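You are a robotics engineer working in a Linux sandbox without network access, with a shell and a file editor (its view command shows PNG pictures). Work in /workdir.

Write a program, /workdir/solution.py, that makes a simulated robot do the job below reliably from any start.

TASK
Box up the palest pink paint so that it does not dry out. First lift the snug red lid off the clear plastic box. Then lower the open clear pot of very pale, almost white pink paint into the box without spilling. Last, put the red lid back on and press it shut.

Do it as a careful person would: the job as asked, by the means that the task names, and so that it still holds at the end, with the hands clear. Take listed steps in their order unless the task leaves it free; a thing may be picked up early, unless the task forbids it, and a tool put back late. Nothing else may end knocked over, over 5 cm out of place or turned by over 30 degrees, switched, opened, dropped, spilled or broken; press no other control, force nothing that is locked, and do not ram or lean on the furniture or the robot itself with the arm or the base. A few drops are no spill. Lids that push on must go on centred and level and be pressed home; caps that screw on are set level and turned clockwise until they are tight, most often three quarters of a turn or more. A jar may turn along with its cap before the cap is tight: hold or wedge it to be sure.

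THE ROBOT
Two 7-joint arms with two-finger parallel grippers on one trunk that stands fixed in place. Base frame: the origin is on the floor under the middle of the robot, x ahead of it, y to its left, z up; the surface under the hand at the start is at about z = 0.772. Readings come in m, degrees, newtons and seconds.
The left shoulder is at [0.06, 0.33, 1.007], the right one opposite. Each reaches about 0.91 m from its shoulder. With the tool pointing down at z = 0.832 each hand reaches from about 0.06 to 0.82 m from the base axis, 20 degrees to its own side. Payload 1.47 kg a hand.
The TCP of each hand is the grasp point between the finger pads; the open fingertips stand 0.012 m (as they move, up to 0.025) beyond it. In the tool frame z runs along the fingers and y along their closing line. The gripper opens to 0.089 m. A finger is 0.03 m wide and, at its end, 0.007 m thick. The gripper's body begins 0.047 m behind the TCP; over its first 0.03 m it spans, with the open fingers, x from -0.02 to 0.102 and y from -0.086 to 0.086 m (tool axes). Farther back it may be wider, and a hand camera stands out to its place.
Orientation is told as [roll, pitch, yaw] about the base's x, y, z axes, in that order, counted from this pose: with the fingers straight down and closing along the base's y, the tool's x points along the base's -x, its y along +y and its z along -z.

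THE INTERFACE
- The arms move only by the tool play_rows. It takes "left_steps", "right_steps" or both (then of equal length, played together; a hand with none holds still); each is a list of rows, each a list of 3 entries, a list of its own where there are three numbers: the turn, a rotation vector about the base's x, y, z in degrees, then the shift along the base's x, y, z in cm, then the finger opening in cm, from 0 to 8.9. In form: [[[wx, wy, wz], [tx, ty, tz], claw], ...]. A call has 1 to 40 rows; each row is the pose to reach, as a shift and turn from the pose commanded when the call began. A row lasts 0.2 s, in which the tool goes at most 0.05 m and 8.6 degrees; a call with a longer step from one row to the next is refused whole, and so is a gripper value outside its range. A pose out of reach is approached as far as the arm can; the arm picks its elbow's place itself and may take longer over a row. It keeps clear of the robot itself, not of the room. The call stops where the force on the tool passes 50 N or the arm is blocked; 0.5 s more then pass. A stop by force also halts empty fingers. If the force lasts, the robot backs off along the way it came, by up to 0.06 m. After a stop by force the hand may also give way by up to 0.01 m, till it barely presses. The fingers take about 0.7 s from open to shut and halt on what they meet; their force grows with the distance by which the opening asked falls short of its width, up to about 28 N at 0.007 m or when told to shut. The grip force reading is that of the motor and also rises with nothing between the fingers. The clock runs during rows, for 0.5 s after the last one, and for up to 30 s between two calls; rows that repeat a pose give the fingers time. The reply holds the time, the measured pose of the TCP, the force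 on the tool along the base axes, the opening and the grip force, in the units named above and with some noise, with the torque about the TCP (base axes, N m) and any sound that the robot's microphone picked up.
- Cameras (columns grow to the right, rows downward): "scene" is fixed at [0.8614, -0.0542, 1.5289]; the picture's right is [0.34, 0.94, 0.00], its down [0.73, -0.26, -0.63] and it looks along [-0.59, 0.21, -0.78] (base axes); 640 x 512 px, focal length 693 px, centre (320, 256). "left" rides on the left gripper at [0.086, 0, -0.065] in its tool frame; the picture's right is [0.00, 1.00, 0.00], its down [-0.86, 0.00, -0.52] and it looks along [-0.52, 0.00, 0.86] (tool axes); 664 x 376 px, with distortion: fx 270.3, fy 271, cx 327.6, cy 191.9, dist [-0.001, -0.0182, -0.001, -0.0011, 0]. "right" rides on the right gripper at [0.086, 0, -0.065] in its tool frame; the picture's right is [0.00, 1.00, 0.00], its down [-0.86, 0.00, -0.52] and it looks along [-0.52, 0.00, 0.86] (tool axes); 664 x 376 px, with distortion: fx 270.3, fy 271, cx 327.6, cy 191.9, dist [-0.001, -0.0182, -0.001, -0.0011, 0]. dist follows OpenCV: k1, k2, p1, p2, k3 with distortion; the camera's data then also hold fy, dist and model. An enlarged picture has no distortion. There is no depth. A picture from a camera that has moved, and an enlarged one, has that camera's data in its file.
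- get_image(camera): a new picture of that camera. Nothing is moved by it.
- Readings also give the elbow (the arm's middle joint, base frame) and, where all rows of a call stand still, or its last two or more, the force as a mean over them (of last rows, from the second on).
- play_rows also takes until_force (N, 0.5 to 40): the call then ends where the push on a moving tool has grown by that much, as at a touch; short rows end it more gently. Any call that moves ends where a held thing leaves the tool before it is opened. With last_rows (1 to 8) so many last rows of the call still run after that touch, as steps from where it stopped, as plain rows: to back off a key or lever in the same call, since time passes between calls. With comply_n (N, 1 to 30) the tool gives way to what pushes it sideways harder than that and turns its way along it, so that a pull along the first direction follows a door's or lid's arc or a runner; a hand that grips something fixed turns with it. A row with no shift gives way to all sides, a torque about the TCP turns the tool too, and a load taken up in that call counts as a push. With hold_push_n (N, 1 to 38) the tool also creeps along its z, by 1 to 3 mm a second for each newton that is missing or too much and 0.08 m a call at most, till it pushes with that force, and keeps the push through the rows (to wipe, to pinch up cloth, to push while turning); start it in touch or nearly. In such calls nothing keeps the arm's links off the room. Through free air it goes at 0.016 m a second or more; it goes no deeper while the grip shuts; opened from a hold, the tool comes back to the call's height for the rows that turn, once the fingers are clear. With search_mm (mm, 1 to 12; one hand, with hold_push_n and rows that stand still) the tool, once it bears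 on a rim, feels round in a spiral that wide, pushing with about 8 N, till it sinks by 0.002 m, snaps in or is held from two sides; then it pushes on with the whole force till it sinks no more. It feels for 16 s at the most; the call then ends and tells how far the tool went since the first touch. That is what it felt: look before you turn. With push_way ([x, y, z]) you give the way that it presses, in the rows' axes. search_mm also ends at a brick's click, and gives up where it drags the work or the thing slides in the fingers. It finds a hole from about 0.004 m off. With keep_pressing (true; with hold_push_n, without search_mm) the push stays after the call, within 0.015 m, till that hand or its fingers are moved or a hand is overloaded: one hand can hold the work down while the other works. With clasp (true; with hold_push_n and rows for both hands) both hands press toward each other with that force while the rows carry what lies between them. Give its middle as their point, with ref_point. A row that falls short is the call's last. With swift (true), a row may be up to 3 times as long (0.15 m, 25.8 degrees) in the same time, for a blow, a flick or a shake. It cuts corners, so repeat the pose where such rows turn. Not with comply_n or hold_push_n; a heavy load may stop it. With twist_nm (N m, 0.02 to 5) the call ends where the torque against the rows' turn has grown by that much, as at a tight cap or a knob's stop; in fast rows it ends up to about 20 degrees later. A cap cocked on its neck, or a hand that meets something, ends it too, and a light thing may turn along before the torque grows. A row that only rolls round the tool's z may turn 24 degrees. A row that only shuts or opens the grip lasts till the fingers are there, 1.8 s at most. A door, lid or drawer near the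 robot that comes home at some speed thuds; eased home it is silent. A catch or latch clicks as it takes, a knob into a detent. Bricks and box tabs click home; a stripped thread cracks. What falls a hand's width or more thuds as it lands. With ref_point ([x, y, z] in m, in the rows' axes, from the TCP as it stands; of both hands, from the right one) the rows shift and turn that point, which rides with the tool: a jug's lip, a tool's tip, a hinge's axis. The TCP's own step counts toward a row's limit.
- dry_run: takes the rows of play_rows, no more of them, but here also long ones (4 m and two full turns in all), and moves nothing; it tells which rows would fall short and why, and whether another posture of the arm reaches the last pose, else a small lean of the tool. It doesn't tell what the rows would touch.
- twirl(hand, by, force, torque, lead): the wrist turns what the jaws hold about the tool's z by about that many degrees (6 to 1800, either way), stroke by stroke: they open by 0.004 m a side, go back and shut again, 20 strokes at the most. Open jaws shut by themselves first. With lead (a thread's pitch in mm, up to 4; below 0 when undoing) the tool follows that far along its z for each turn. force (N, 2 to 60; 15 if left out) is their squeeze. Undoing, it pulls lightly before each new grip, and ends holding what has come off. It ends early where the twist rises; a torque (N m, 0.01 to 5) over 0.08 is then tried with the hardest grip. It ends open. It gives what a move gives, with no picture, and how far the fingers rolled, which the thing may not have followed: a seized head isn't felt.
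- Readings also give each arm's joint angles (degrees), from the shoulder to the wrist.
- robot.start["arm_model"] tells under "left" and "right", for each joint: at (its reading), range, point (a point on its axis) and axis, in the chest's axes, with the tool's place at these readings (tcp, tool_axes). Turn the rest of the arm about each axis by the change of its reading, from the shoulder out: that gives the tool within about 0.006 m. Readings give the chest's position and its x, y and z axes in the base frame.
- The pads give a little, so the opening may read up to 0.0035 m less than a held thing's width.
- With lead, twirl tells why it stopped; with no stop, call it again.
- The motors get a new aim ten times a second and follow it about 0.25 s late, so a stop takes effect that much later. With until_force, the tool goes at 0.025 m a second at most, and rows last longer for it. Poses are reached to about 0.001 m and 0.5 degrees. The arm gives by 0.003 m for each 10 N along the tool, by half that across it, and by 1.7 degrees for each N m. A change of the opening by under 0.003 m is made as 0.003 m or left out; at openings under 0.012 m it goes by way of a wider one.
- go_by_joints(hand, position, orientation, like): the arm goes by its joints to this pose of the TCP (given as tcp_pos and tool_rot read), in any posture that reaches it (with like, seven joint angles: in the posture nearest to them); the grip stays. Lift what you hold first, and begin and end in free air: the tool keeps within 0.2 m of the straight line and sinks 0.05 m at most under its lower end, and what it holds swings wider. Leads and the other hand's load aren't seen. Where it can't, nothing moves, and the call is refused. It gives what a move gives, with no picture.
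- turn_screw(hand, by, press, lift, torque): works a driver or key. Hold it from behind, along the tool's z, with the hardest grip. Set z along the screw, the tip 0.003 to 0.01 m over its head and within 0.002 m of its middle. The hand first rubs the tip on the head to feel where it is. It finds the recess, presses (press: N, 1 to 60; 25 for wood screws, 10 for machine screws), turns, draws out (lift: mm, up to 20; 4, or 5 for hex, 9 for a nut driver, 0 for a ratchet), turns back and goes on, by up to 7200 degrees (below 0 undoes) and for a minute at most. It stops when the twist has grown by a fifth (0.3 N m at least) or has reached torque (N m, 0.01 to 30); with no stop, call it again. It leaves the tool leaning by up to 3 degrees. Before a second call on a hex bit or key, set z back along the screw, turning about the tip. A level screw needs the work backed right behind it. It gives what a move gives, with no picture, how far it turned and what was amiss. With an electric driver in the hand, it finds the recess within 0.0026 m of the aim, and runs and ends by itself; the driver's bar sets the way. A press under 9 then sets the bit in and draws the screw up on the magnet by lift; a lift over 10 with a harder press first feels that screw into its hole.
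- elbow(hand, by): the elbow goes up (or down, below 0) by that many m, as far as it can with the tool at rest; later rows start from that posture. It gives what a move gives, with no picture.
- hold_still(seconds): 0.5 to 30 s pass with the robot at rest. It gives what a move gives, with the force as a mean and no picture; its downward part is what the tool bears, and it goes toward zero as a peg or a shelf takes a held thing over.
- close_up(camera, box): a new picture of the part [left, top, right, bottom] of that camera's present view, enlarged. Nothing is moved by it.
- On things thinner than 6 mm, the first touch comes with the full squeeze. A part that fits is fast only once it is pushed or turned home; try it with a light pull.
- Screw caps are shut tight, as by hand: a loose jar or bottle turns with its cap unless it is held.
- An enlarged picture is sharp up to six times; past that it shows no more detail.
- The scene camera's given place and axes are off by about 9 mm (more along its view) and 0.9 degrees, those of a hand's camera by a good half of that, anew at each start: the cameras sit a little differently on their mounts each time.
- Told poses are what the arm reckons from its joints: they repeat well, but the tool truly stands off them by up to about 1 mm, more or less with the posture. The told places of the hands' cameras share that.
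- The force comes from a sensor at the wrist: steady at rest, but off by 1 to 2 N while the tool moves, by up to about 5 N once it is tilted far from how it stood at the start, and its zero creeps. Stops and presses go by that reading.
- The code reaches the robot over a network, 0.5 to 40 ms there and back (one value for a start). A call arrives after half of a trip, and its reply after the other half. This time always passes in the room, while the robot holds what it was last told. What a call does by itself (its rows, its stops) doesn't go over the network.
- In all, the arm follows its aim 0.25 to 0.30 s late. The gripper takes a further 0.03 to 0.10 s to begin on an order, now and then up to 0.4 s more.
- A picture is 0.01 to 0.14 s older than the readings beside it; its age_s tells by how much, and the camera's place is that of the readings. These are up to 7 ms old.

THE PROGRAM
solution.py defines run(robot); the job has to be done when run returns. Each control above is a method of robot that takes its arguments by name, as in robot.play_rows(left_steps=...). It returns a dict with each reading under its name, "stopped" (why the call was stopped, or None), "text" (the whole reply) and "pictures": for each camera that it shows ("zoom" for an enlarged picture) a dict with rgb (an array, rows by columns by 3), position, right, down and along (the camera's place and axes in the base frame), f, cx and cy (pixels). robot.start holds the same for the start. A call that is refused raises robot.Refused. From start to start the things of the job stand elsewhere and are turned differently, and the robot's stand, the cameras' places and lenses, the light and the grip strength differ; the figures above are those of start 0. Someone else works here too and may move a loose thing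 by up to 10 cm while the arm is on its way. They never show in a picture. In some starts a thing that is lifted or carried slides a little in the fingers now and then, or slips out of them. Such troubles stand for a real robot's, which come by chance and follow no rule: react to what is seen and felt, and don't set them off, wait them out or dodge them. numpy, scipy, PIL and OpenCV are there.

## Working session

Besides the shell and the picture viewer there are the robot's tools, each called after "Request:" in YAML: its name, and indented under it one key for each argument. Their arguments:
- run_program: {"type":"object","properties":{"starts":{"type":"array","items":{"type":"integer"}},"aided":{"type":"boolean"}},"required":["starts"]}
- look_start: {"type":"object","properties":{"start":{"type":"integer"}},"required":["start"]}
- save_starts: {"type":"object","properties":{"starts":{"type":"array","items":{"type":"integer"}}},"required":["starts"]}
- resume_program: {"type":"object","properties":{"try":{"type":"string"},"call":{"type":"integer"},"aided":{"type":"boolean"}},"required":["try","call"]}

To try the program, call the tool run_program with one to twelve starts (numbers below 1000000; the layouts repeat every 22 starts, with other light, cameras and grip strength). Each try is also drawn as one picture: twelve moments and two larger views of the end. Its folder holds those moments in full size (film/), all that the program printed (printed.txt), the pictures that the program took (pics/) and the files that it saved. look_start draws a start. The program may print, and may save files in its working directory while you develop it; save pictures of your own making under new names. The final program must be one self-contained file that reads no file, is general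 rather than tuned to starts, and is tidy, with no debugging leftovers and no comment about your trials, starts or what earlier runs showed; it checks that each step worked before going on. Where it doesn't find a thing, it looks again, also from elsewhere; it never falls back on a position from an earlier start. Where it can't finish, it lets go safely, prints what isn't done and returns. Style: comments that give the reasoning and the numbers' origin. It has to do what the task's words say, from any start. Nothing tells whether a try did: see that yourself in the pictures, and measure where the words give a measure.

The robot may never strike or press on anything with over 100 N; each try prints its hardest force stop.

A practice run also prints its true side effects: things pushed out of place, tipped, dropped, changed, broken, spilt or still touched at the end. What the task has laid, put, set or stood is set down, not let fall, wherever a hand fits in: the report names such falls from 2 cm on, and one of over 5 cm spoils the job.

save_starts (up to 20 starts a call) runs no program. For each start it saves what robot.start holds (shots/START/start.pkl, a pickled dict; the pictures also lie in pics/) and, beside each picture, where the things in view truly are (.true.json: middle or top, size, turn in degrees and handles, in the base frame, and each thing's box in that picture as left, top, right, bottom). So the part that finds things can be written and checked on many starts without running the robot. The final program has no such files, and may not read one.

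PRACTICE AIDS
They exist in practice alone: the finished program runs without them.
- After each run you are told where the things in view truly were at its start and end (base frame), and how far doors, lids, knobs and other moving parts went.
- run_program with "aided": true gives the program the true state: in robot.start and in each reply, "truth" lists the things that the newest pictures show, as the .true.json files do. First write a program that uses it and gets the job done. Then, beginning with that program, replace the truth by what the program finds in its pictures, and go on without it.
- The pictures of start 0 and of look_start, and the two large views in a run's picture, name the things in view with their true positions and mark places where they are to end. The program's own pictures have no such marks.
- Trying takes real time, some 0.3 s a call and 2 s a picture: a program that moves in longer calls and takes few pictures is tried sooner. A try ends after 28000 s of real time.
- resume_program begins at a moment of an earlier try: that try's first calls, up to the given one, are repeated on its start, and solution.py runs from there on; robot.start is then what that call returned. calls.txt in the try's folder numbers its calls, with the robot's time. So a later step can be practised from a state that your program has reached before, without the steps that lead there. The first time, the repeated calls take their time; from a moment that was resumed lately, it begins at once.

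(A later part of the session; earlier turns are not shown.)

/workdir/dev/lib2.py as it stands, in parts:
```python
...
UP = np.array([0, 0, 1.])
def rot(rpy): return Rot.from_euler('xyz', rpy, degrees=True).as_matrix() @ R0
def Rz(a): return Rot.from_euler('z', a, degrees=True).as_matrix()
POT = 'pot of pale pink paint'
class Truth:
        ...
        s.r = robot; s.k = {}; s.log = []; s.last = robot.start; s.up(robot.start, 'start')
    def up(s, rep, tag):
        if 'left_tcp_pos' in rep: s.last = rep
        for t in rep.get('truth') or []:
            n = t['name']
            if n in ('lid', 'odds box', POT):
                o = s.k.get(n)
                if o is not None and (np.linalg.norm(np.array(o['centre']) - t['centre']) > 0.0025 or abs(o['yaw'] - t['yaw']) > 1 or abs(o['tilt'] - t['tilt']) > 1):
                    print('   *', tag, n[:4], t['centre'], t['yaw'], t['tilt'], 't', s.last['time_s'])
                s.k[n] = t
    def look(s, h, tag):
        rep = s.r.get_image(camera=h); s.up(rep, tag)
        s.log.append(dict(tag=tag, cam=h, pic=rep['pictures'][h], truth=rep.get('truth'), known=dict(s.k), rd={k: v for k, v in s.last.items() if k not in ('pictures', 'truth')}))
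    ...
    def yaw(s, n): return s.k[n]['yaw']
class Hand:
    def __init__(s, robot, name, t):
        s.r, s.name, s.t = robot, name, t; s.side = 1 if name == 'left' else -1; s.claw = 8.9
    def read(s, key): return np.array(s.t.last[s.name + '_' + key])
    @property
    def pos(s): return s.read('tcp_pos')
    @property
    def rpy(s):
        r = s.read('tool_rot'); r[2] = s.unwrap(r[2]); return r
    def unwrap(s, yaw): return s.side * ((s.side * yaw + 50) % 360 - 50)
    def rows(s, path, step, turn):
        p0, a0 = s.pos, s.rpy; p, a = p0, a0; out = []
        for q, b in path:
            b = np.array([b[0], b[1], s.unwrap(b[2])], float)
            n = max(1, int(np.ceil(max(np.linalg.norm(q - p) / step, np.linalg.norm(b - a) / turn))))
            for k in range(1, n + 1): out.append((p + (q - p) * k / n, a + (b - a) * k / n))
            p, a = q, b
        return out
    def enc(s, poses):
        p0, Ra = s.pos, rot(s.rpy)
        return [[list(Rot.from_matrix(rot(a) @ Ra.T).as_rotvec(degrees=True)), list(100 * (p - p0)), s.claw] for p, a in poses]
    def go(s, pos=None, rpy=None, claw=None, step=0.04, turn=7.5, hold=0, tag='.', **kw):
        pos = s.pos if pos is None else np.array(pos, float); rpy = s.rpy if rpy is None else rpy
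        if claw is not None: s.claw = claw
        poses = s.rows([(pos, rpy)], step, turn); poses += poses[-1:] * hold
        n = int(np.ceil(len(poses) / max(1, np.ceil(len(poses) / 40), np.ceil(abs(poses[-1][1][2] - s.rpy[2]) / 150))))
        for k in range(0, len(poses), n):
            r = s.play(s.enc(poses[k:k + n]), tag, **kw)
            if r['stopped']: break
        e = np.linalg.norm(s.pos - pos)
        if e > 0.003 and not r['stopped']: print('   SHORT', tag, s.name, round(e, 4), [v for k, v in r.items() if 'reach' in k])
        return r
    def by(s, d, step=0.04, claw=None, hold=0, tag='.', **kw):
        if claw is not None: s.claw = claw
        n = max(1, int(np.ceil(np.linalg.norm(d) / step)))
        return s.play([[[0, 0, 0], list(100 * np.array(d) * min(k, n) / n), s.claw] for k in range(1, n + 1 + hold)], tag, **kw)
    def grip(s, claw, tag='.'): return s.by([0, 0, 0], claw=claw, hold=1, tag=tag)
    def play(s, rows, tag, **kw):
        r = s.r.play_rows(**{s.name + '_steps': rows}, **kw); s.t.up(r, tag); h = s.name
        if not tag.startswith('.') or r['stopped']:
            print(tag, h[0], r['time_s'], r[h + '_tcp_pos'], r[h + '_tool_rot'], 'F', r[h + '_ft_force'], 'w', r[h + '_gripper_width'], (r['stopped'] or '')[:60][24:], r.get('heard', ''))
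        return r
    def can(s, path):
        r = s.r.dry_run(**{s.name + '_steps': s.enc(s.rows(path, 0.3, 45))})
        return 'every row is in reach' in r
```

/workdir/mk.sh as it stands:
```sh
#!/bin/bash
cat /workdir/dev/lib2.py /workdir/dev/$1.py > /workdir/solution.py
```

View /workdir/runs/017_start1/film.png

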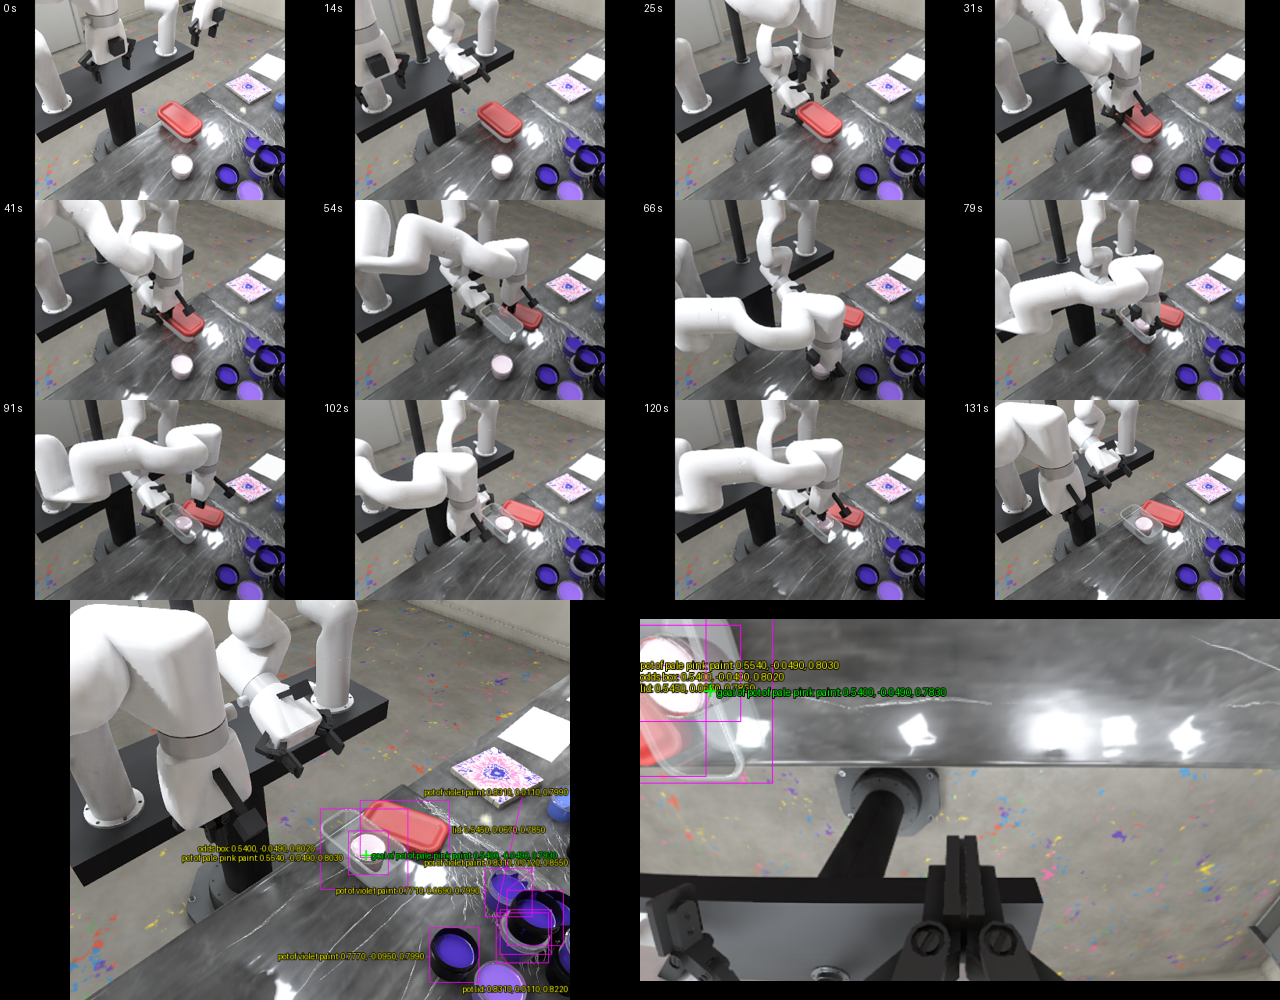

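```bash
cd /workdir && python3 - <<'EOF'
s=open('dev/lib2.py').read()
a=s.index('class Hand:')
s=s[:a]+'''class Hand:
    def __init__(s, robot, name, t):
        s.r, s.name, s.t = robot, name, t; s.side = 1 if name == 'left' else -1; s.claw = 8.9; s.sync()
    def read(s, key): return np.array(s.t.last[s.name + '_' + key])
    def sync(s):
        s.pos = s.read('tcp_pos'); s.rpy = s.read('tool_rot'); s.rpy[2] = s.unwrap(s.rpy[2])
    def unwrap(s, yaw): return s.side * ((s.side * yaw + 50) % 360 - 50)
    def rows(s, path, step, turn):
        p, a = s.pos, s.rpy; out = []
        for q, b in path:
            b = np.array([b[0], b[1], s.unwrap(b[2])], float)
            n = max(1, int(np.ceil(max(np.linalg.norm(q - p) / step, np.linalg.norm(b - a) / turn))))
            for k in range(1, n + 1): out.append((p + (q - p) * k / n, a + (b - a) * k / n))
            p, a = q, b
        return out
    def enc(s, poses):
        p0, Ra = s.pos, rot(s.rpy)
        return [[list(Rot.from_matrix(rot(a) @ Ra.T).as_rotvec(degrees=True)), list(100 * (p - p0)), s.claw] for p, a in poses]
    def go(s, pos=None, rpy=None, claw=None, step=0.04, turn=7.5, hold=0, tag='.', chunk=40, **kw):
        pos = s.pos if pos is None else np.array(pos, float); rpy = s.rpy if rpy is None else rpy
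        if claw is not None: s.claw = claw
        poses = s.rows([(pos, rpy)], step, turn); poses += poses[-1:] * hold
        n = int(np.ceil(len(poses) / max(1, np.ceil(len(poses) / chunk), np.ceil(abs(poses[-1][1][2] - s.rpy[2]) / 150))))
        for k in range(0, len(poses), n):
            r = s.play(s.enc(poses[k:k + n]), tag, **kw)
            short = [v for k_, v in r.items() if 'reach' in k_]
            if short: print('   SHORT', tag, s.name, s.read('tcp_pos'), short, s.read('joint angles'))
            if r['stopped'] or short: s.sync(); break
            s.pos, s.rpy = poses[k:k + n][-1]
        return r
    def by(s, d, **kw): return s.go(s.pos + d, **kw)
    def grip(s, claw, tag='.'): return s.go(claw=claw, hold=1, tag=tag)
    def play(s, rows, tag, **kw):
        r = s.r.play_rows(**{s.name + '_steps': rows}, **kw); s.t.up(r, tag, s); h = s.name
        if not tag.startswith('.') or r['stopped']:
            print(tag, h[0], r['time_s'], r[h + '_tcp_pos'], r[h + '_tool_rot'], 'F', r[h + '_ft_force'], 'w', r[h + '_gripper_width'], (r['stopped'] or '')[:60][30:], r.get('heard', ''))
        return r
    def can(s, path):
        r = s.r.dry_run(**{s.name + '_steps': s.enc(s.rows(path, 0.3, 45))})
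        return 'every row is in reach' in r
    def joints(s, pos, rpy, like):
        try:
            r = s.r.go_by_joints(hand=s.name, position=list(map(float, pos)), orientation=list(map(float, rpy)), like=like); s.t.up(r, 'joints'); s.sync()
            print('joints', s.name, r['time_s'], s.read('joint angles'))
        except s.r.Refused as e: print('REFUSED', e); s.go(pos, rpy)
'''
s=s.replace('''    def up(s, rep, tag):
''','''    held = None
    def up(s, rep, tag, hand=None):
''').replace('''                if o is not None and (''','''                if n == s.held and hand is not None:
                    rel = rot(hand.read('tool_rot')).T @ (np.array(t['centre']) - hand.read('tcp_pos'))
                    print('      rel', n[:3], np.round(1000 * rel).astype(int), round((t['yaw'] - hand.read('tool_rot')[2] + 90) % 180 - 90), t['tilt'], 'z', t['centre'][2], 'w', hand.read('gripper_width'), s.last['time_s'])
                elif o is not None and (''')
open('dev/lib2.py','w').write(s)
EOF
cat > dev/e16.py <<'EOF'
def run(robot):
    t = Truth(robot)
    try: job(robot, t)
    finally:
        pickle.dump(t.log, open('log.pkl', 'wb')); print(' ' * 2500)
def job(robot, t):
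    c = t.c('lid'); p = t.c(POT)
    s = 1 if np.hypot(p[0] - .06, p[1] - .33) < np.hypot(p[0] - .06, p[1] + .33) else -1
    W, H = [Hand(robot, n, t) for n in ('left', 'right')[::s]]
    print('W', W.name, c, p); c0 = c
    W.joints([0.52, s * 0.30, 1.05], [0, 0, 0], [20, 20, -20, 90, 5, 70, -150])
    H.joints(c + UP * 1.0 - [0.03, 0, 0], [0, 0, 0], [45, 20, -15, 90, 5, 70, -150])
    for a in (0, 90, 180):
        H.go(t.c('lid') + UP * 1.0 - [0.03, 0, 0], [0, 0, -s * a], tag='.Hcal%d' % a); t.look(H.name, 'Hcal%d' % a)
    for k in range(4):
        c = t.c('lid'); ya = t.yaw('lid'); M = Rz(ya); A = [0, 68, 180 + ya]
        H.go(c + M @ [-0.12, 0, 0.92], A, tag='.prehold'); t.look(H.name, 'prehold_hi')
        if np.linalg.norm(t.c('lid') - c) > 0.003: continue
        H.go(c + M @ [-0.112, 0, 0.818], A, tag='.prehold2'); t.look(H.name, 'prehold')
        if np.linalg.norm(t.c('lid') - c) < 0.003: break
    H.go(c + M @ [-0.060, 0, 0.799], A, step=0.01, until_force=4, tag='.in')
    H.grip(0, 'hold'); t.look(H.name, 'held')
    c = t.c('lid'); ya = t.yaw('lid'); M = Rz(ya)
    if np.linalg.norm(c - c0) > 0.02:
        H.go(H.pos + c0 - c, A, step=0.01, tag='slide'); t.look(H.name, 'held')
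        c = t.c('lid'); ya = t.yaw('lid'); M = Rz(ya)
    for a in (0, 90, 180):
        W.go(c + UP * 1.0 + [-0.01, s * 0.06, 0], [0, 0, s * a], tag='.Wcal%d' % a); t.look(W.name, 'Wcal%d' % a)
    B = [0, 0, 180 + ya]; q = c + M @ [-0.03, s * 0.043, 0]
    W.go(q + UP * 0.92, B, claw=2.4, tag='.Whover'); t.look(W.name, 'Whover')
    W.go(q + UP * 0.870, B, tag='.Wdown')
    W.by([0, 0, -0.016], step=0.002, until_force=2.5, tag='touch')
    W.grip(0, 'pinch')
    z0 = W.pos[2]; h0 = H.pos
    H.by([0, 0, -0.004], step=0.002, hold=2, tag='preload')
    for k in range(8):
        r = W.by(UP * 0.003, hold=1, tag='.')
        print('   pull', k, r[W.name + '_ft_force'], r[H.name + '_ft_force'], t.k['odds box']['centre'], t.k['odds box']['tilt'], r.get('heard', ''))
        if 'pop' in r['text']: break
    t.held = 'lid'
    W.go(W.pos * [1, 1, 0] + UP * (z0 + 0.024), B, step=0.005, tag='pulled')
    t.held = None; H.go(h0); t.held = 'lid'; t.look(H.name, 'pulledH')
    p = t.c(POT); side = -1 if p[1] > c[1] else 1
    park = c + [0.0, side * 0.135, 0]; q = park + [-0.03, s * 0.043, 0]
    for (z, step) in ((z0 + 0.024, 0.015), (0.824, 0.015)):
        r = W.go(q + UP * z, [0, 3.3, 180], step=step, chunk=3, tag='.side')
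        if r['stopped']: break
    else: W.by([0, 0, -0.016], step=0.002, until_force=2, tag='parked')
    t.held = None
    W.grip(2.2); W.by([0, 0, 0.02], step=0.01)
    W.go(W.pos * [1, 1, 0] + UP * 0.9, claw=8.9); t.look(H.name, 'openH')
    for k in range(4):
        p = t.c(POT); d = p - t.c('odds box')
        ga = 90 if abs(d[1]) > 0.09 and d[0] < 0.13 else 180
        if k == 0: W.go(p + [-0.06, 0, 0.97], [0, 0, s * 90], tag='.potlook'); t.look(W.name, 'pot90')
        p = t.c(POT)
        for pitch in (0, 15, 25, 35):
            G = [0, pitch, s * ga]
            if W.can([(p + UP * 0.93, G), (p + UP * 0.805, G)]): break
        print('grasp', G)
        W.go(p + UP * 0.93, G, tag='.pothover'); t.look(W.name, 'pothover')
        if np.linalg.norm(t.c(POT) - p) > 0.003: continue
        W.go(p + UP * 0.865, G, tag='.potlow'); t.look(W.name, 'potlow')
        if np.linalg.norm(t.c(POT) - p) < 0.003: break
    W.go(p + UP * 0.805, G, step=0.01, until_force=4, tag='.potdown')
    t.held = POT
    W.grip(0, 'potgrip'); t.look(W.name, 'potgrip')
    c = t.c('odds box'); ya = t.yaw('odds box'); M = Rz(ya); G2 = [0, pitch, s * 90 + ya]; q = c + M @ [0.012, 0, 0]
    r = W.go(p + UP * 0.877, G, step=0.01, chunk=3, tag='.potlift')
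    if not r['stopped']: r = W.go(q + UP * 0.877, G2, step=0.01, turn=4, chunk=4, tag='.potover')
    t.look(W.name, 'potover'); t.look(H.name, 'potoverH')
    if r['stopped']: print('POT LOST', t.k[POT]); t.look('scene', 'lost'); return
    W.go(q + UP * 0.80, G2, step=0.004, until_force=3, tag='potin')
    t.held = None
    W.grip(8.2)
    W.go(q + UP * 0.87, G2, step=0.02, tag='.potup')
    W.go(q + UP * 0.96, G2, tag='.potup'); t.look(W.name, 'filled90'); t.look(H.name, 'filledH')
    for attempt in range(3):
        for k in range(4):
            l = t.c('lid'); ya = (t.yaw('lid') + 90) % 180 - 90; M = Rz(ya); tilt = t.k['lid']['tilt']
            sd = s if abs(l[1] - c[1]) > 0.125 or abs(l[1] - c[1]) < 0.03 else np.sign(l[1] - c[1])
            zl = t.k['lid']['centre'][2] + 0.0305
            B = [0, 3.3 if zl < 0.83 else 0, 180 + ya]; q = l + M @ [0, sd * 0.043, 0]
            W.go(l + [-0.04, s * 0.04, 0.94], [0, 0, 180], claw=2.4, tag='.lidlook'); t.look(W.name, 'lidlook')
            if np.linalg.norm(t.c('lid') - l) > 0.003: continue
            W.go(q + UP * (zl + 0.05), B, tag='.lidhover'); t.look(W.name, 'lidhover')
            if np.linalg.norm(t.c('lid') - l) < 0.003: break
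        W.go(q + UP * (zl + 0.009), B, tag='.')
        W.by([0, 0, -0.016], step=0.002, until_force=2, tag='touch2')
        t.held = 'lid'
        W.grip(0, 'pinch2')
        if W.read('gripper_width') < 0.005: t.held = None; W.grip(2.4); W.by(UP * 0.06); continue
        r = W.go(q + UP * 0.885, B, step=0.01, chunk=3, tag='.lift2')
        c = t.c('odds box'); ya = t.yaw('odds box'); M = Rz(ya); B = [0, 0, 180 + ya]; q = c + M @ [0, sd * 0.043, 0]
        if not r['stopped']: r = W.go(q + UP * 0.885, B, step=0.015, chunk=3, tag='.back')
        if r['stopped']: t.held = None; W.by(UP * 0.03, claw=2.4); t.look('scene', 'lost'); continue
        t.look(H.name, 'hoverH'); t.look(W.name, 'hoverW')
        for k in range(2):
            d = t.c('odds box') - t.c('lid'); q = q + d
            W.go(q + UP * (z0 + (0.016, 0.010)[k]), B, step=0.003, tag='.low'); t.look(H.name, 'lowH')
        t.held = None
        W.grip(2.2); W.by([0, 0, 0.014]); t.look(H.name, 'released')
        W.go(c + UP * 0.880, B, claw=0, hold=3)
        W.by([0, 0, -0.025], step=0.001, until_force=2.5, tag='centre')
        if W.pos[2] > 0.863:
            print('MISSED', t.k['lid'], t.k['odds box']['centre']); W.by(UP * 0.03); t.look(H.name, 'missed'); continue
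        W.by([0, 0, -0.016], step=0.001, until_force=30, tag='press')
        W.go(c + UP * 0.9, B); t.look(H.name, 'pressed'); break
    W.go(c + [-0.05, s * 0.25, 1.0], B)
    H.grip(8.9)
    M = Rz(t.yaw('odds box'))
    H.go(c + M @ [-0.112, 0, 0.818], A, step=0.02, tag='.out')
    H.go(c + M @ [-0.12, 0, 0.95], A, tag='.up'); t.look(H.name, 'end')
    print('END', t.k['lid']['centre'], t.k['odds box']['centre'], t.k[POT]['centre'])
EOF
./mk.sh e16
```

```text
(no output)
```

Request:
run_program:
  starts: [1,2,3,5,6,7,9,12,13,14,15,16]
  aided: true

```text
start 1: the program ran to its end; ended at 117 s after 103 calls; force stops 0; side effects: none; picture: runs/018_start1/film.png
truly, at the start (base frame, m): odds box middle [0.53, -0.05, 0.802], turned 0.0 degrees; pot of pale pink paint middle [0.661, -0.171, 0.799], turned -147.0 degrees; lid middle [0.53, -0.05, 0.831], turned 0.0 degrees; finished canvas middle [0.57, 0.38, 0.756], turned -99.0 degrees; pot of violet paint middle [0.771, 0.069, 0.799], turned -139.0 degrees; rinse jar middle [0.76, -0.345, 0.822], turned -90.0 degrees
truly, at the end (base frame, m): odds box middle [0.53, -0.049, 0.802], turned 0.0 degrees; pot of pale pink paint middle [0.542, -0.049, 0.803], turned -57.0 degrees; lid middle [0.53, -0.05, 0.833], turned 0.0 degrees; rinse jar middle [0.76, -0.345, 0.822], turned -90.0 degrees; pot of violet paint middle [0.777, -0.095, 0.799], turned -143.0 degrees; pot of violet paint middle [0.771, 0.069, 0.799], turned -139.0 degrees; canvas middle [0.785, -0.5, 0.78], turned -88.0 degrees; pot of violet paint middle [0.831, 0.012, 0.855], turned -121.0 degrees; pot lid middle [0.831, 0.011, 0.822], turned -125.0 degrees; pot of violet paint middle [0.858, -0.183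, 0.799], turned 28.0 degrees

start 2: the program ran to its end; ended at 113 s after 97 calls; force stops 0; side effects: none; picture: runs/018_start2/film.png
truly, at the start (base frame, m): odds box middle [0.53, -0.05, 0.802], turned 0.0 degrees; pot of pale pink paint middle [0.679, -0.132, 0.799], turned 1.0 degrees; lid middle [0.53, -0.05, 0.831], turned 0.0 degrees; finished canvas middle [0.57, 0.38, 0.756], turned -99.0 degrees; pot of violet paint middle [0.771, 0.069, 0.799], turned -139.0 degrees
truly, at the end (base frame, m): odds box middle [0.53, -0.05, 0.802], turned 0.0 degrees; pot of pale pink paint middle [0.542, -0.049, 0.803], turned 94.0 degrees; lid middle [0.541, 0.032, 0.81], turned -4.0 degrees; rinse jar middle [0.76, -0.345, 0.822], turned -90.0 degrees; pot of violet paint middle [0.777, -0.095, 0.799], turned -143.0 degrees; pot of violet paint middle [0.771, 0.069, 0.799], turned -139.0 degrees; canvas middle [0.785, -0.5, 0.78], turned -88.0 degrees; pot of violet paint middle [0.831, 0.012, 0.855], turned -121.0 degrees; pot lid middle [0.831, 0.011, 0.822], turned -125.0 degrees; pot of violet paint middle [0.858, -0.183, 0.799], turned 28.0 degrees

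start 3: the program ran to its end; ended at 115 s after 101 calls; force stops 0; side effects: none; picture: runs/018_start3/film.png
truly, at the start (base frame, m): odds box middle [0.58, 0.0, 0.802], turned 0.0 degrees; pot of pale pink paint middle [0.635, -0.114, 0.799], turned -95.0 degrees; lid middle [0.58, 0.0, 0.831], turned 0.0 degrees
truly, at the end (base frame, m): odds box middle [0.581, 0.001, 0.802], turned 0.0 degrees; pot of pale pink paint middle [0.594, 0.001, 0.803], turned -95.0 degrees; lid middle [0.581, 0.001, 0.831], turned 0.0 degrees; rinse jar middle [0.81, -0.295, 0.822], turned -90.0 degrees; pot of violet paint middle [0.827, -0.045, 0.799], turned -143.0 degrees; pot of violet paint middle [0.821, 0.119, 0.799], turned -139.0 degrees; canvas middle [0.835, -0.45, 0.78], turned -88.0 degrees; pot of violet paint middle [0.881, 0.062, 0.855], turned -121.0 degrees; pot lid middle [0.881, 0.061, 0.822], turned -125.0 degrees; pot of violet paint middle [0.908, -0.133, 0.799], turned 28.0 degrees

start 5: the program ran to its end; ended at 120 s after 102 calls; force stops 0; side effects: none; picture: runs/018_start5/film.png
truly, at the start (base frame, m): odds box middle [0.53, 0.0, 0.802], turned 0.0 degrees; pot of pale pink paint middle [0.67, -0.013, 0.799], turned 1.0 degrees; lid middle [0.53, 0.0, 0.831], turned 0.0 degrees
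truly, at the end (base frame, m): odds box middle [0.53, 0.001, 0.802], turned 0.0 degrees; pot of pale pink paint middle [0.544, -0.001, 0.803], turned 91.0 degrees; lid middle [0.53, 0.001, 0.831], turned 0.0 degrees; rinse jar middle [0.76, -0.295, 0.822], turned -90.0 degrees; pot of violet paint middle [0.777, -0.045, 0.799], turned -143.0 degrees; pot of violet paint middle [0.771, 0.119, 0.799], turned -139.0 degrees; canvas middle [0.785, -0.45, 0.78], turned -88.0 degrees; pot of violet paint middle [0.831, 0.062, 0.855], turned -121.0 degrees; pot lid middle [0.831, 0.061, 0.822], turned -125.0 degrees; pot of violet paint middle [0.858, -0.133, 0.799], turned 28.0 degrees

start 6: the program ran to its end; ended at 121 s after 106 calls; force stops 0; side effects: none; picture: runs/018_start6/film.png
truly, at the start (base frame, m): odds box middle [0.48, -0.05, 0.802], turned 0.0 degrees; pot of pale pink paint middle [0.558, 0.06, 0.799], turned 139.0 degrees; lid middle [0.48, -0.05, 0.831], turned 0.0 degrees
truly, at the end (base frame, m): odds box middle [0.481, -0.05, 0.802], turned 0.0 degrees; pot of pale pink paint middle [0.493, -0.051, 0.803], turned 139.0 degrees; lid middle [0.489, -0.122, 0.812], turned 5.0 degrees; finished canvas middle [0.52, 0.38, 0.756], turned -99.0 degrees; pot of violet paint middle [0.721, 0.069, 0.799], turned -139.0 degrees; pot of cobalt paint middle [0.681, 0.386, 0.775], turned -131.0 degrees; pot of violet paint middle [0.727, -0.095, 0.799], turned -143.0 degrees; pot of cobalt paint middle [0.767, 0.301, 0.775], turned -141.0 degrees; pot of violet paint middle [0.781, 0.012, 0.855], turned -121.0 degrees; pot lid middle [0.781, 0.011, 0.822], turned -125.0 degrees; pot of violet paint middle [0.798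, 0.086, 0.799], turned -137.0 degrees; pot of cobalt paint middle [0.763, 0.387, 0.775], turned -109.0 degrees; pot of violet paint middle [0.781, 0.011, 0.799], turned -125.0 degrees

start 7: the program ran to its end; ended at 116 s after 102 calls; force stops 0; side effects: none; picture: runs/018_start7/film.png
truly, at the start (base frame, m): odds box middle [0.48, 0.0, 0.802], turned 0.0 degrees; pot of pale pink paint middle [0.573, 0.203, 0.799], turned -14.0 degrees; lid middle [0.48, 0.0, 0.831], turned 0.0 degrees; finished canvas middle [0.52, 0.43, 0.756], turned -99.0 degrees; pot of violet paint middle [0.721, 0.119, 0.799], turned -139.0 degrees; pot of violet paint middle [0.781, 0.062, 0.855], turned -121.0 degrees
truly, at the end (base frame, m): odds box middle [0.48, 0.0, 0.802], turned 0.0 degrees; pot of pale pink paint middle [0.492, 0.0, 0.803], turned -14.0 degrees; lid middle [0.48, 0.0, 0.831], turned 0.0 degrees; finished canvas middle [0.52, 0.43, 0.756], turned -99.0 degrees; pot of violet paint middle [0.721, 0.119, 0.799], turned -139.0 degrees; pot of cobalt paint middle [0.681, 0.436, 0.775], turned -131.0 degrees; pot of violet paint middle [0.727, -0.045, 0.799], turned -143.0 degrees; pot of cobalt paint middle [0.767, 0.351, 0.775], turned -141.0 degrees; pot of violet paint middle [0.781, 0.062, 0.855], turned -121.0 degrees; pot lid middle [0.781, 0.061, 0.822], turned -125.0 degrees; pot of violet paint middle [0.798, 0.136, 0.799], turned -137.0 degrees; pot of cobalt paint middle [0.763, 0.437, 0.775], turned -109.0 degrees; pot of violet paint middle [0.781, 0.061, 0.799], turned -125.0 degrees

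start 9: the program ran to its end; ended at 118 s after 102 calls; force stops 0; side effects: none; picture: runs/018_start9/film.png
truly, at the start (base frame, m): odds box middle [0.48, 0.0, 0.802], turned 0.0 degrees; pot of pale pink paint middle [0.521, 0.14, 0.799], turned 106.0 degrees; lid middle [0.48, 0.0, 0.831], turned 0.0 degrees
truly, at the end (base frame, m): odds box middle [0.481, -0.001, 0.802], turned 0.0 degrees; lid middle [0.481, 0.0, 0.833], turned 0.0 degrees; finished canvas middle [0.52, 0.43, 0.756], turned -99.0 degrees; pot of violet paint middle [0.721, 0.119, 0.799], turned -139.0 degrees; pot of cobalt paint middle [0.681, 0.436, 0.775], turned -131.0 degrees; pot of violet paint middle [0.727, -0.045, 0.799], turned -143.0 degrees; pot of cobalt paint middle [0.767, 0.352, 0.775], turned -141.0 degrees; pot of violet paint middle [0.781, 0.062, 0.855], turned -121.0 degrees; pot lid middle [0.781, 0.061, 0.822], turned -125.0 degrees; pot of violet paint middle [0.798, 0.136, 0.799], turned -137.0 degrees; pot of cobalt paint middle [0.763, 0.437, 0.775], turned -109.0 degrees; pot of violet paint middle [0.781, 0.061, 0.799], turned -125.0 degrees

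start 12: the program ran to its end; ended at 134 s after 125 calls; force stops 0; side effects: none; picture: runs/018_start12/film.png
truly, at the start (base frame, m): odds box middle [0.58, 0.0, 0.802], turned 0.0 degrees; pot of pale pink paint middle [0.713, 0.162, 0.799], turned -23.0 degrees; lid middle [0.58, 0.0, 0.831], turned 0.0 degrees
truly, at the end (base frame, m): odds box middle [0.58, -0.001, 0.802], turned 0.0 degrees; lid middle [0.58, -0.001, 0.833], turned 0.0 degrees; finished canvas middle [0.62, 0.43, 0.756], turned -99.0 degrees; pot of violet paint middle [0.821, 0.119, 0.799], turned -139.0 degrees; pot of cobalt paint middle [0.781, 0.436, 0.775], turned -131.0 degrees; pot of violet paint middle [0.827, -0.045, 0.799], turned -143.0 degrees; pot of cobalt paint middle [0.867, 0.351, 0.775], turned -141.0 degrees; pot of violet paint middle [0.881, 0.062, 0.855], turned -121.0 degrees; pot lid middle [0.881, 0.061, 0.822], turned -125.0 degrees; pot of violet paint middle [0.898, 0.136, 0.799], turned -137.0 degrees; pot of cobalt paint middle [0.863, 0.437, 0.775], turned -109.0 degrees; pot of violet paint middle [0.881, 0.061, 0.799], turned -125.0 degrees

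start 13: the program ran to its end; ended at 118 s after 100 calls; force stops 0; side effects: none; picture: runs/018_start13/film.png
truly, at the start (base frame, m): odds box middle [0.53, -0.05, 0.802], turned 0.0 degrees; pot of pale pink paint middle [0.561, 0.062, 0.799], turned -92.0 degrees; lid middle [0.53, -0.05, 0.831], turned 0.0 degrees; finished canvas middle [0.57, 0.38, 0.756], turned -99.0 degrees
truly, at the end (base frame, m): odds box middle [0.53, -0.05, 0.802], turned 0.0 degrees; lid middle [0.53, -0.05, 0.831], turned 0.0 degrees; finished canvas middle [0.57, 0.38, 0.756], turned -99.0 degrees; pot of violet paint middle [0.771, 0.069, 0.799], turned -139.0 degrees; pot of cobalt paint middle [0.731, 0.386, 0.775], turned -131.0 degrees; pot of violet paint middle [0.777, -0.095, 0.799], turned -143.0 degrees; pot of cobalt paint middle [0.817, 0.302, 0.775], turned -141.0 degrees; pot of violet paint middle [0.831, 0.012, 0.855], turned -121.0 degrees; pot lid middle [0.831, 0.011, 0.822], turned -125.0 degrees; pot of violet paint middle [0.848, 0.086, 0.799], turned -137.0 degrees; pot of cobalt paint middle [0.813, 0.387, 0.775], turned -109.0 degrees; pot of violet paint middle [0.831, 0.011, 0.799], turned -125.0 degrees

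start 14: the program ran to its end; ended at 140 s after 130 calls; force stops 0; side effects: none; picture: runs/018_start14/film.png
truly, at the start (base frame, m): odds box middle [0.53, 0.05, 0.802], turned 0.0 degrees; pot of pale pink paint middle [0.635, -0.057, 0.799], turned 77.0 degrees; lid middle [0.53, 0.05, 0.831], turned 0.0 degrees; rinse jar middle [0.76, -0.245, 0.822], turned -90.0 degrees; finished canvas middle [0.57, 0.48, 0.756], turned -99.0 degrees; pot of violet paint middle [0.771, 0.169, 0.799], turned -139.0 degrees; pot of violet paint middle [0.777, 0.005, 0.799], turned -143.0 degrees
truly, at the end (base frame, m): odds box middle [0.531, 0.05, 0.802], turned 0.0 degrees; pot of pale pink paint middle [0.544, 0.051, 0.803], turned 77.0 degrees; lid middle [0.531, 0.05, 0.831], turned 0.0 degrees; rinse jar middle [0.76, -0.245, 0.822], turned -90.0 degrees; pot of violet paint middle [0.777, 0.005, 0.799], turned -143.0 degrees; pot of violet paint middle [0.771, 0.169, 0.799], turned -139.0 degrees; canvas middle [0.785, -0.4, 0.78], turned -88.0 degrees; pot of violet paint middle [0.831, 0.112, 0.855], turned -121.0 degrees; pot lid middle [0.831, 0.111, 0.822], turned -125.0 degrees; pot of violet paint middle [0.858, -0.083, 0.799], turned 28.0 degrees

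start 15: the program ran to its end; ended at 124 s after 111 calls; force stops 0; side effects: none; picture: runs/018_start15/film.png
truly, at the start (base frame, m): odds box middle [0.48, 0.0, 0.802], turned 0.0 degrees; pot of pale pink paint middle [0.507, 0.123, 0.799], turned 113.0 degrees; lid middle [0.48, 0.0, 0.831], turned 0.0 degrees
truly, at the end (base frame, m): odds box middle [0.481, 0.0, 0.802], turned 0.0 degrees; lid middle [0.48, 0.0, 0.833], turned 0.0 degrees; finished canvas middle [0.52, 0.43, 0.756], turned -99.0 degrees; pot of violet paint middle [0.721, 0.119, 0.799], turned -139.0 degrees; pot of cobalt paint middle [0.681, 0.436, 0.775], turned -131.0 degrees; pot of violet paint middle [0.727, -0.045, 0.799], turned -143.0 degrees; pot of cobalt paint middle [0.767, 0.352, 0.775], turned -141.0 degrees; pot of violet paint middle [0.781, 0.062, 0.855], turned -121.0 degrees; pot lid middle [0.781, 0.061, 0.822], turned -125.0 degrees; pot of violet paint middle [0.798, 0.136, 0.799], turned -137.0 degrees; pot of cobalt paint middle [0.763, 0.437, 0.775], turned -109.0 degrees; pot of violet paint middle [0.781, 0.061, 0.799], turned -125.0 degrees

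start 16: the program ran to its end; ended at 125 s after 103 calls; force stops 0; side effects: none; picture: runs/018_start16/film.png
truly, at the start (base frame, m): odds box middle [0.53, -0.05, 0.802], turned 0.0 degrees; pot of pale pink paint middle [0.669, 0.058, 0.799], turned 93.0 degrees; lid middle [0.53, -0.05, 0.831], turned 0.0 degrees
truly, at the end (base frame, m): odds box middle [0.531, -0.05, 0.802], turned 0.0 degrees; lid middle [0.53, -0.05, 0.833], turned 0.0 degrees; finished canvas middle [0.57, 0.38, 0.756], turned -99.0 degrees; pot of violet paint middle [0.771, 0.069, 0.799], turned -139.0 degrees; pot of cobalt paint middle [0.731, 0.386, 0.775], turned -131.0 degrees; pot of violet paint middle [0.777, -0.095, 0.799], turned -143.0 degrees; pot of cobalt paint middle [0.817, 0.301, 0.775], turned -141.0 degrees; pot of violet paint middle [0.831, 0.012, 0.855], turned -121.0 degrees; pot lid middle [0.831, 0.011, 0.822], turned -125.0 degrees; pot of violet paint middle [0.848, 0.086, 0.799], turned -137.0 degrees; pot of cobalt paint middle [0.813, 0.387, 0.775], turned -109.0 degrees; pot of violet paint middle [0.831, 0.011, 0.799], turned -125.0 degrees
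```

```bash
cd /workdir; for s in 1 2 3 5 6 7 9 12 13 14 15 16; do echo == $s; grep -E 'END|LOST|MISSED|SHORT|REFUSED|left the|Error|snap|pop|grasp' runs/018_start$s/printed.txt | cut -c1-170; done
```

```text
== 1
   pull 2 [-0.3, 0.2, 0.2] [-1.6, 0.4, 7.8] [0.531, -0.05, 0.802] 0 pop
grasp [0, 0, -180]
END [0.53, -0.05, 0.833] [0.53, -0.049, 0.802] [0.542, -0.049, 0.803]
== 2
   pull 2 [1.6, 0.5, -0.3] [-3.0, 1.9, 9.3] [0.531, -0.05, 0.802] 0 pop
.side r 40.8 [0.4997, -0.0479, 0.8844] [-0.1, 1.0, -179.9] F [0.1, -0.4, 0.2] w 0.0  the held thing left the tool; 
grasp [0, 0, -180]
END [0.541, 0.032, 0.81] [0.53, -0.05, 0.802] [0.542, -0.049, 0.803]
== 3
   pull 2 [0.5, -3.0, -0.5] [-2.1, 1.5, 7.9] [0.581, 0.0, 0.802] 0 pop
grasp [0, 0, -90]
press r 107.7 [0.5815, 0.0013, 0.8598] [-0.2, 0.2, -179.9] F [-8.5, -4.1, 21.6] w 0.0  snap
END [0.581, 0.001, 0.831] [0.581, 0.001, 0.802] [0.594, 0.001, 0.803]
== 5
   pull 1 [0.7, -0.9, 0.0] [-4.0, 2.4, 8.7] [0.532, 0.0, 0.802] 0 pop
grasp [0, 0, -180]
press r 112.1 [0.5305, 0.0018, 0.8594] [-0.2, 0.1, -179.7] F [-7.4, -4.4, 22.5] w 0.0  snap
END [0.53, 0.001, 0.831] [0.53, 0.001, 0.802] [0.544, -0.001, 0.803]
== 6
   pull 1 [-0.1, 0.0, -0.2] [-0.7, 3.2, 8.0] [0.481, -0.049, 0.802] 0 pop
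grasp [0, 0, 90]
.lift2 l 88.8 [0.4832, -0.1437, 0.8739] [-0.1, 3.2, 179.8] F [-0.1, -0.1, -0.1] w 0.0 the held thing left the tool;  
.back l 101.6 [0.4909, -0.1721, 0.8864] [0.3, 2.2, -178.8] F [0.0, -0.1, 0.0] w 0.0 the held thing left the tool;  
END [0.489, -0.122, 0.812] [0.481, -0.05, 0.802] [0.493, -0.051, 0.803]
== 7
   pull 2 [1.0, -0.6, 1.0] [0.1, -1.8, 8.5] [0.482, 0.0, 0.802] 0 pop
grasp [0, 0, 90]
press l 108.9 [0.4807, -0.0013, 0.8605] [0.4, 0.3, -179.8] F [-7.3, 6.2, 24.1] w 0.0  snap
END [0.48, 0.0, 0.831] [0.48, 0.0, 0.802] [0.492, 0.0, 0.803]
== 9
   pull 2 [0.6, 0.5, -0.3] [-1.8, 0.8, 8.4] [0.481, 0.001, 0.802] 0 pop
grasp [0, 0, 90]
END [0.481, 0.0, 0.833] [0.481, -0.001, 0.802] [0.494, -0.001, 0.803]
== 12
   pull 2 [2.1, 1.7, -0.2] [-3.8, -2.6, 5.6] [0.581, -0.001, 0.802] 0 pop
grasp [0, 0, 180]
MISSED {'name': 'lid', 'centre': [0.58, -0.001, 0.836], 'size': [0.17, 0.098, 0.017], 'yaw': 0.0, 'tilt': 4, 'foot_top_z': [0.821, 0.851]} [0.58, -0.001, 0.802]
END [0.58, -0.001, 0.833] [0.58, -0.001, 0.802] [0.592, -0.002, 0.803]
== 13
   pull 1 [2.6, 1.3, -0.5] [-2.0, 0.2, 8.7] [0.531, -0.049, 0.802] 0 pop
grasp [0, 0, 90]
press l 111.0 [0.5309, -0.0506, 0.8598] [0.2, 0.2, 180.0] F [-7.4, 5.5, 22.2] w 0.0  snap
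END [0.53, -0.05, 0.831] [0.53, -0.05, 0.802] [0.542, -0.049, 0.803]
== 14
   pull 1 [0.2, -2.0, -0.4] [-7.6, 5.8, 9.7] [0.532, 0.049, 0.802] 0 pop
grasp [0, 0, -90]
MISSED {'name': 'lid', 'centre': [0.532, 0.05, 0.836], 'size': [0.17, 0.098, 0.017], 'yaw': 0.0, 'tilt': 4, 'foot_top_z': [0.821, 0.851]} [0.531, 0.05, 0.802]
press r 132.8 [0.5324, 0.0513, 0.8594] [-0.3, 0.3, -179.7] F [-7.4, -5.5, 21.4] w 0.0  snap
END [0.531, 0.05, 0.831] [0.531, 0.05, 0.802] [0.544, 0.051, 0.803]
== 15
   pull 1 [-1.5, 3.0, 0.8] [-1.1, -3.1, 9.9] [0.482, 0.0, 0.802] 0 pop
grasp [0, 0, 90]
.lift2 l 86.2 [0.4828, -0.093, 0.867] [-0.3, 3.3, 179.8] F [0.0, -0.4, 0.3] w 0.0 the held thing left the tool;  
END [0.48, 0.0, 0.833] [0.481, 0.0, 0.802] [0.494, 0.0, 0.803]
== 16
   pull 2 [1.1, -0.9, 1.3] [-0.8, -1.5, 7.6] [0.532, -0.05, 0.802] 0 pop
grasp [0, 0, 180]
END [0.53, -0.05, 0.833] [0.531, -0.05, 0.802] [0.544, -0.049, 0.803]
```

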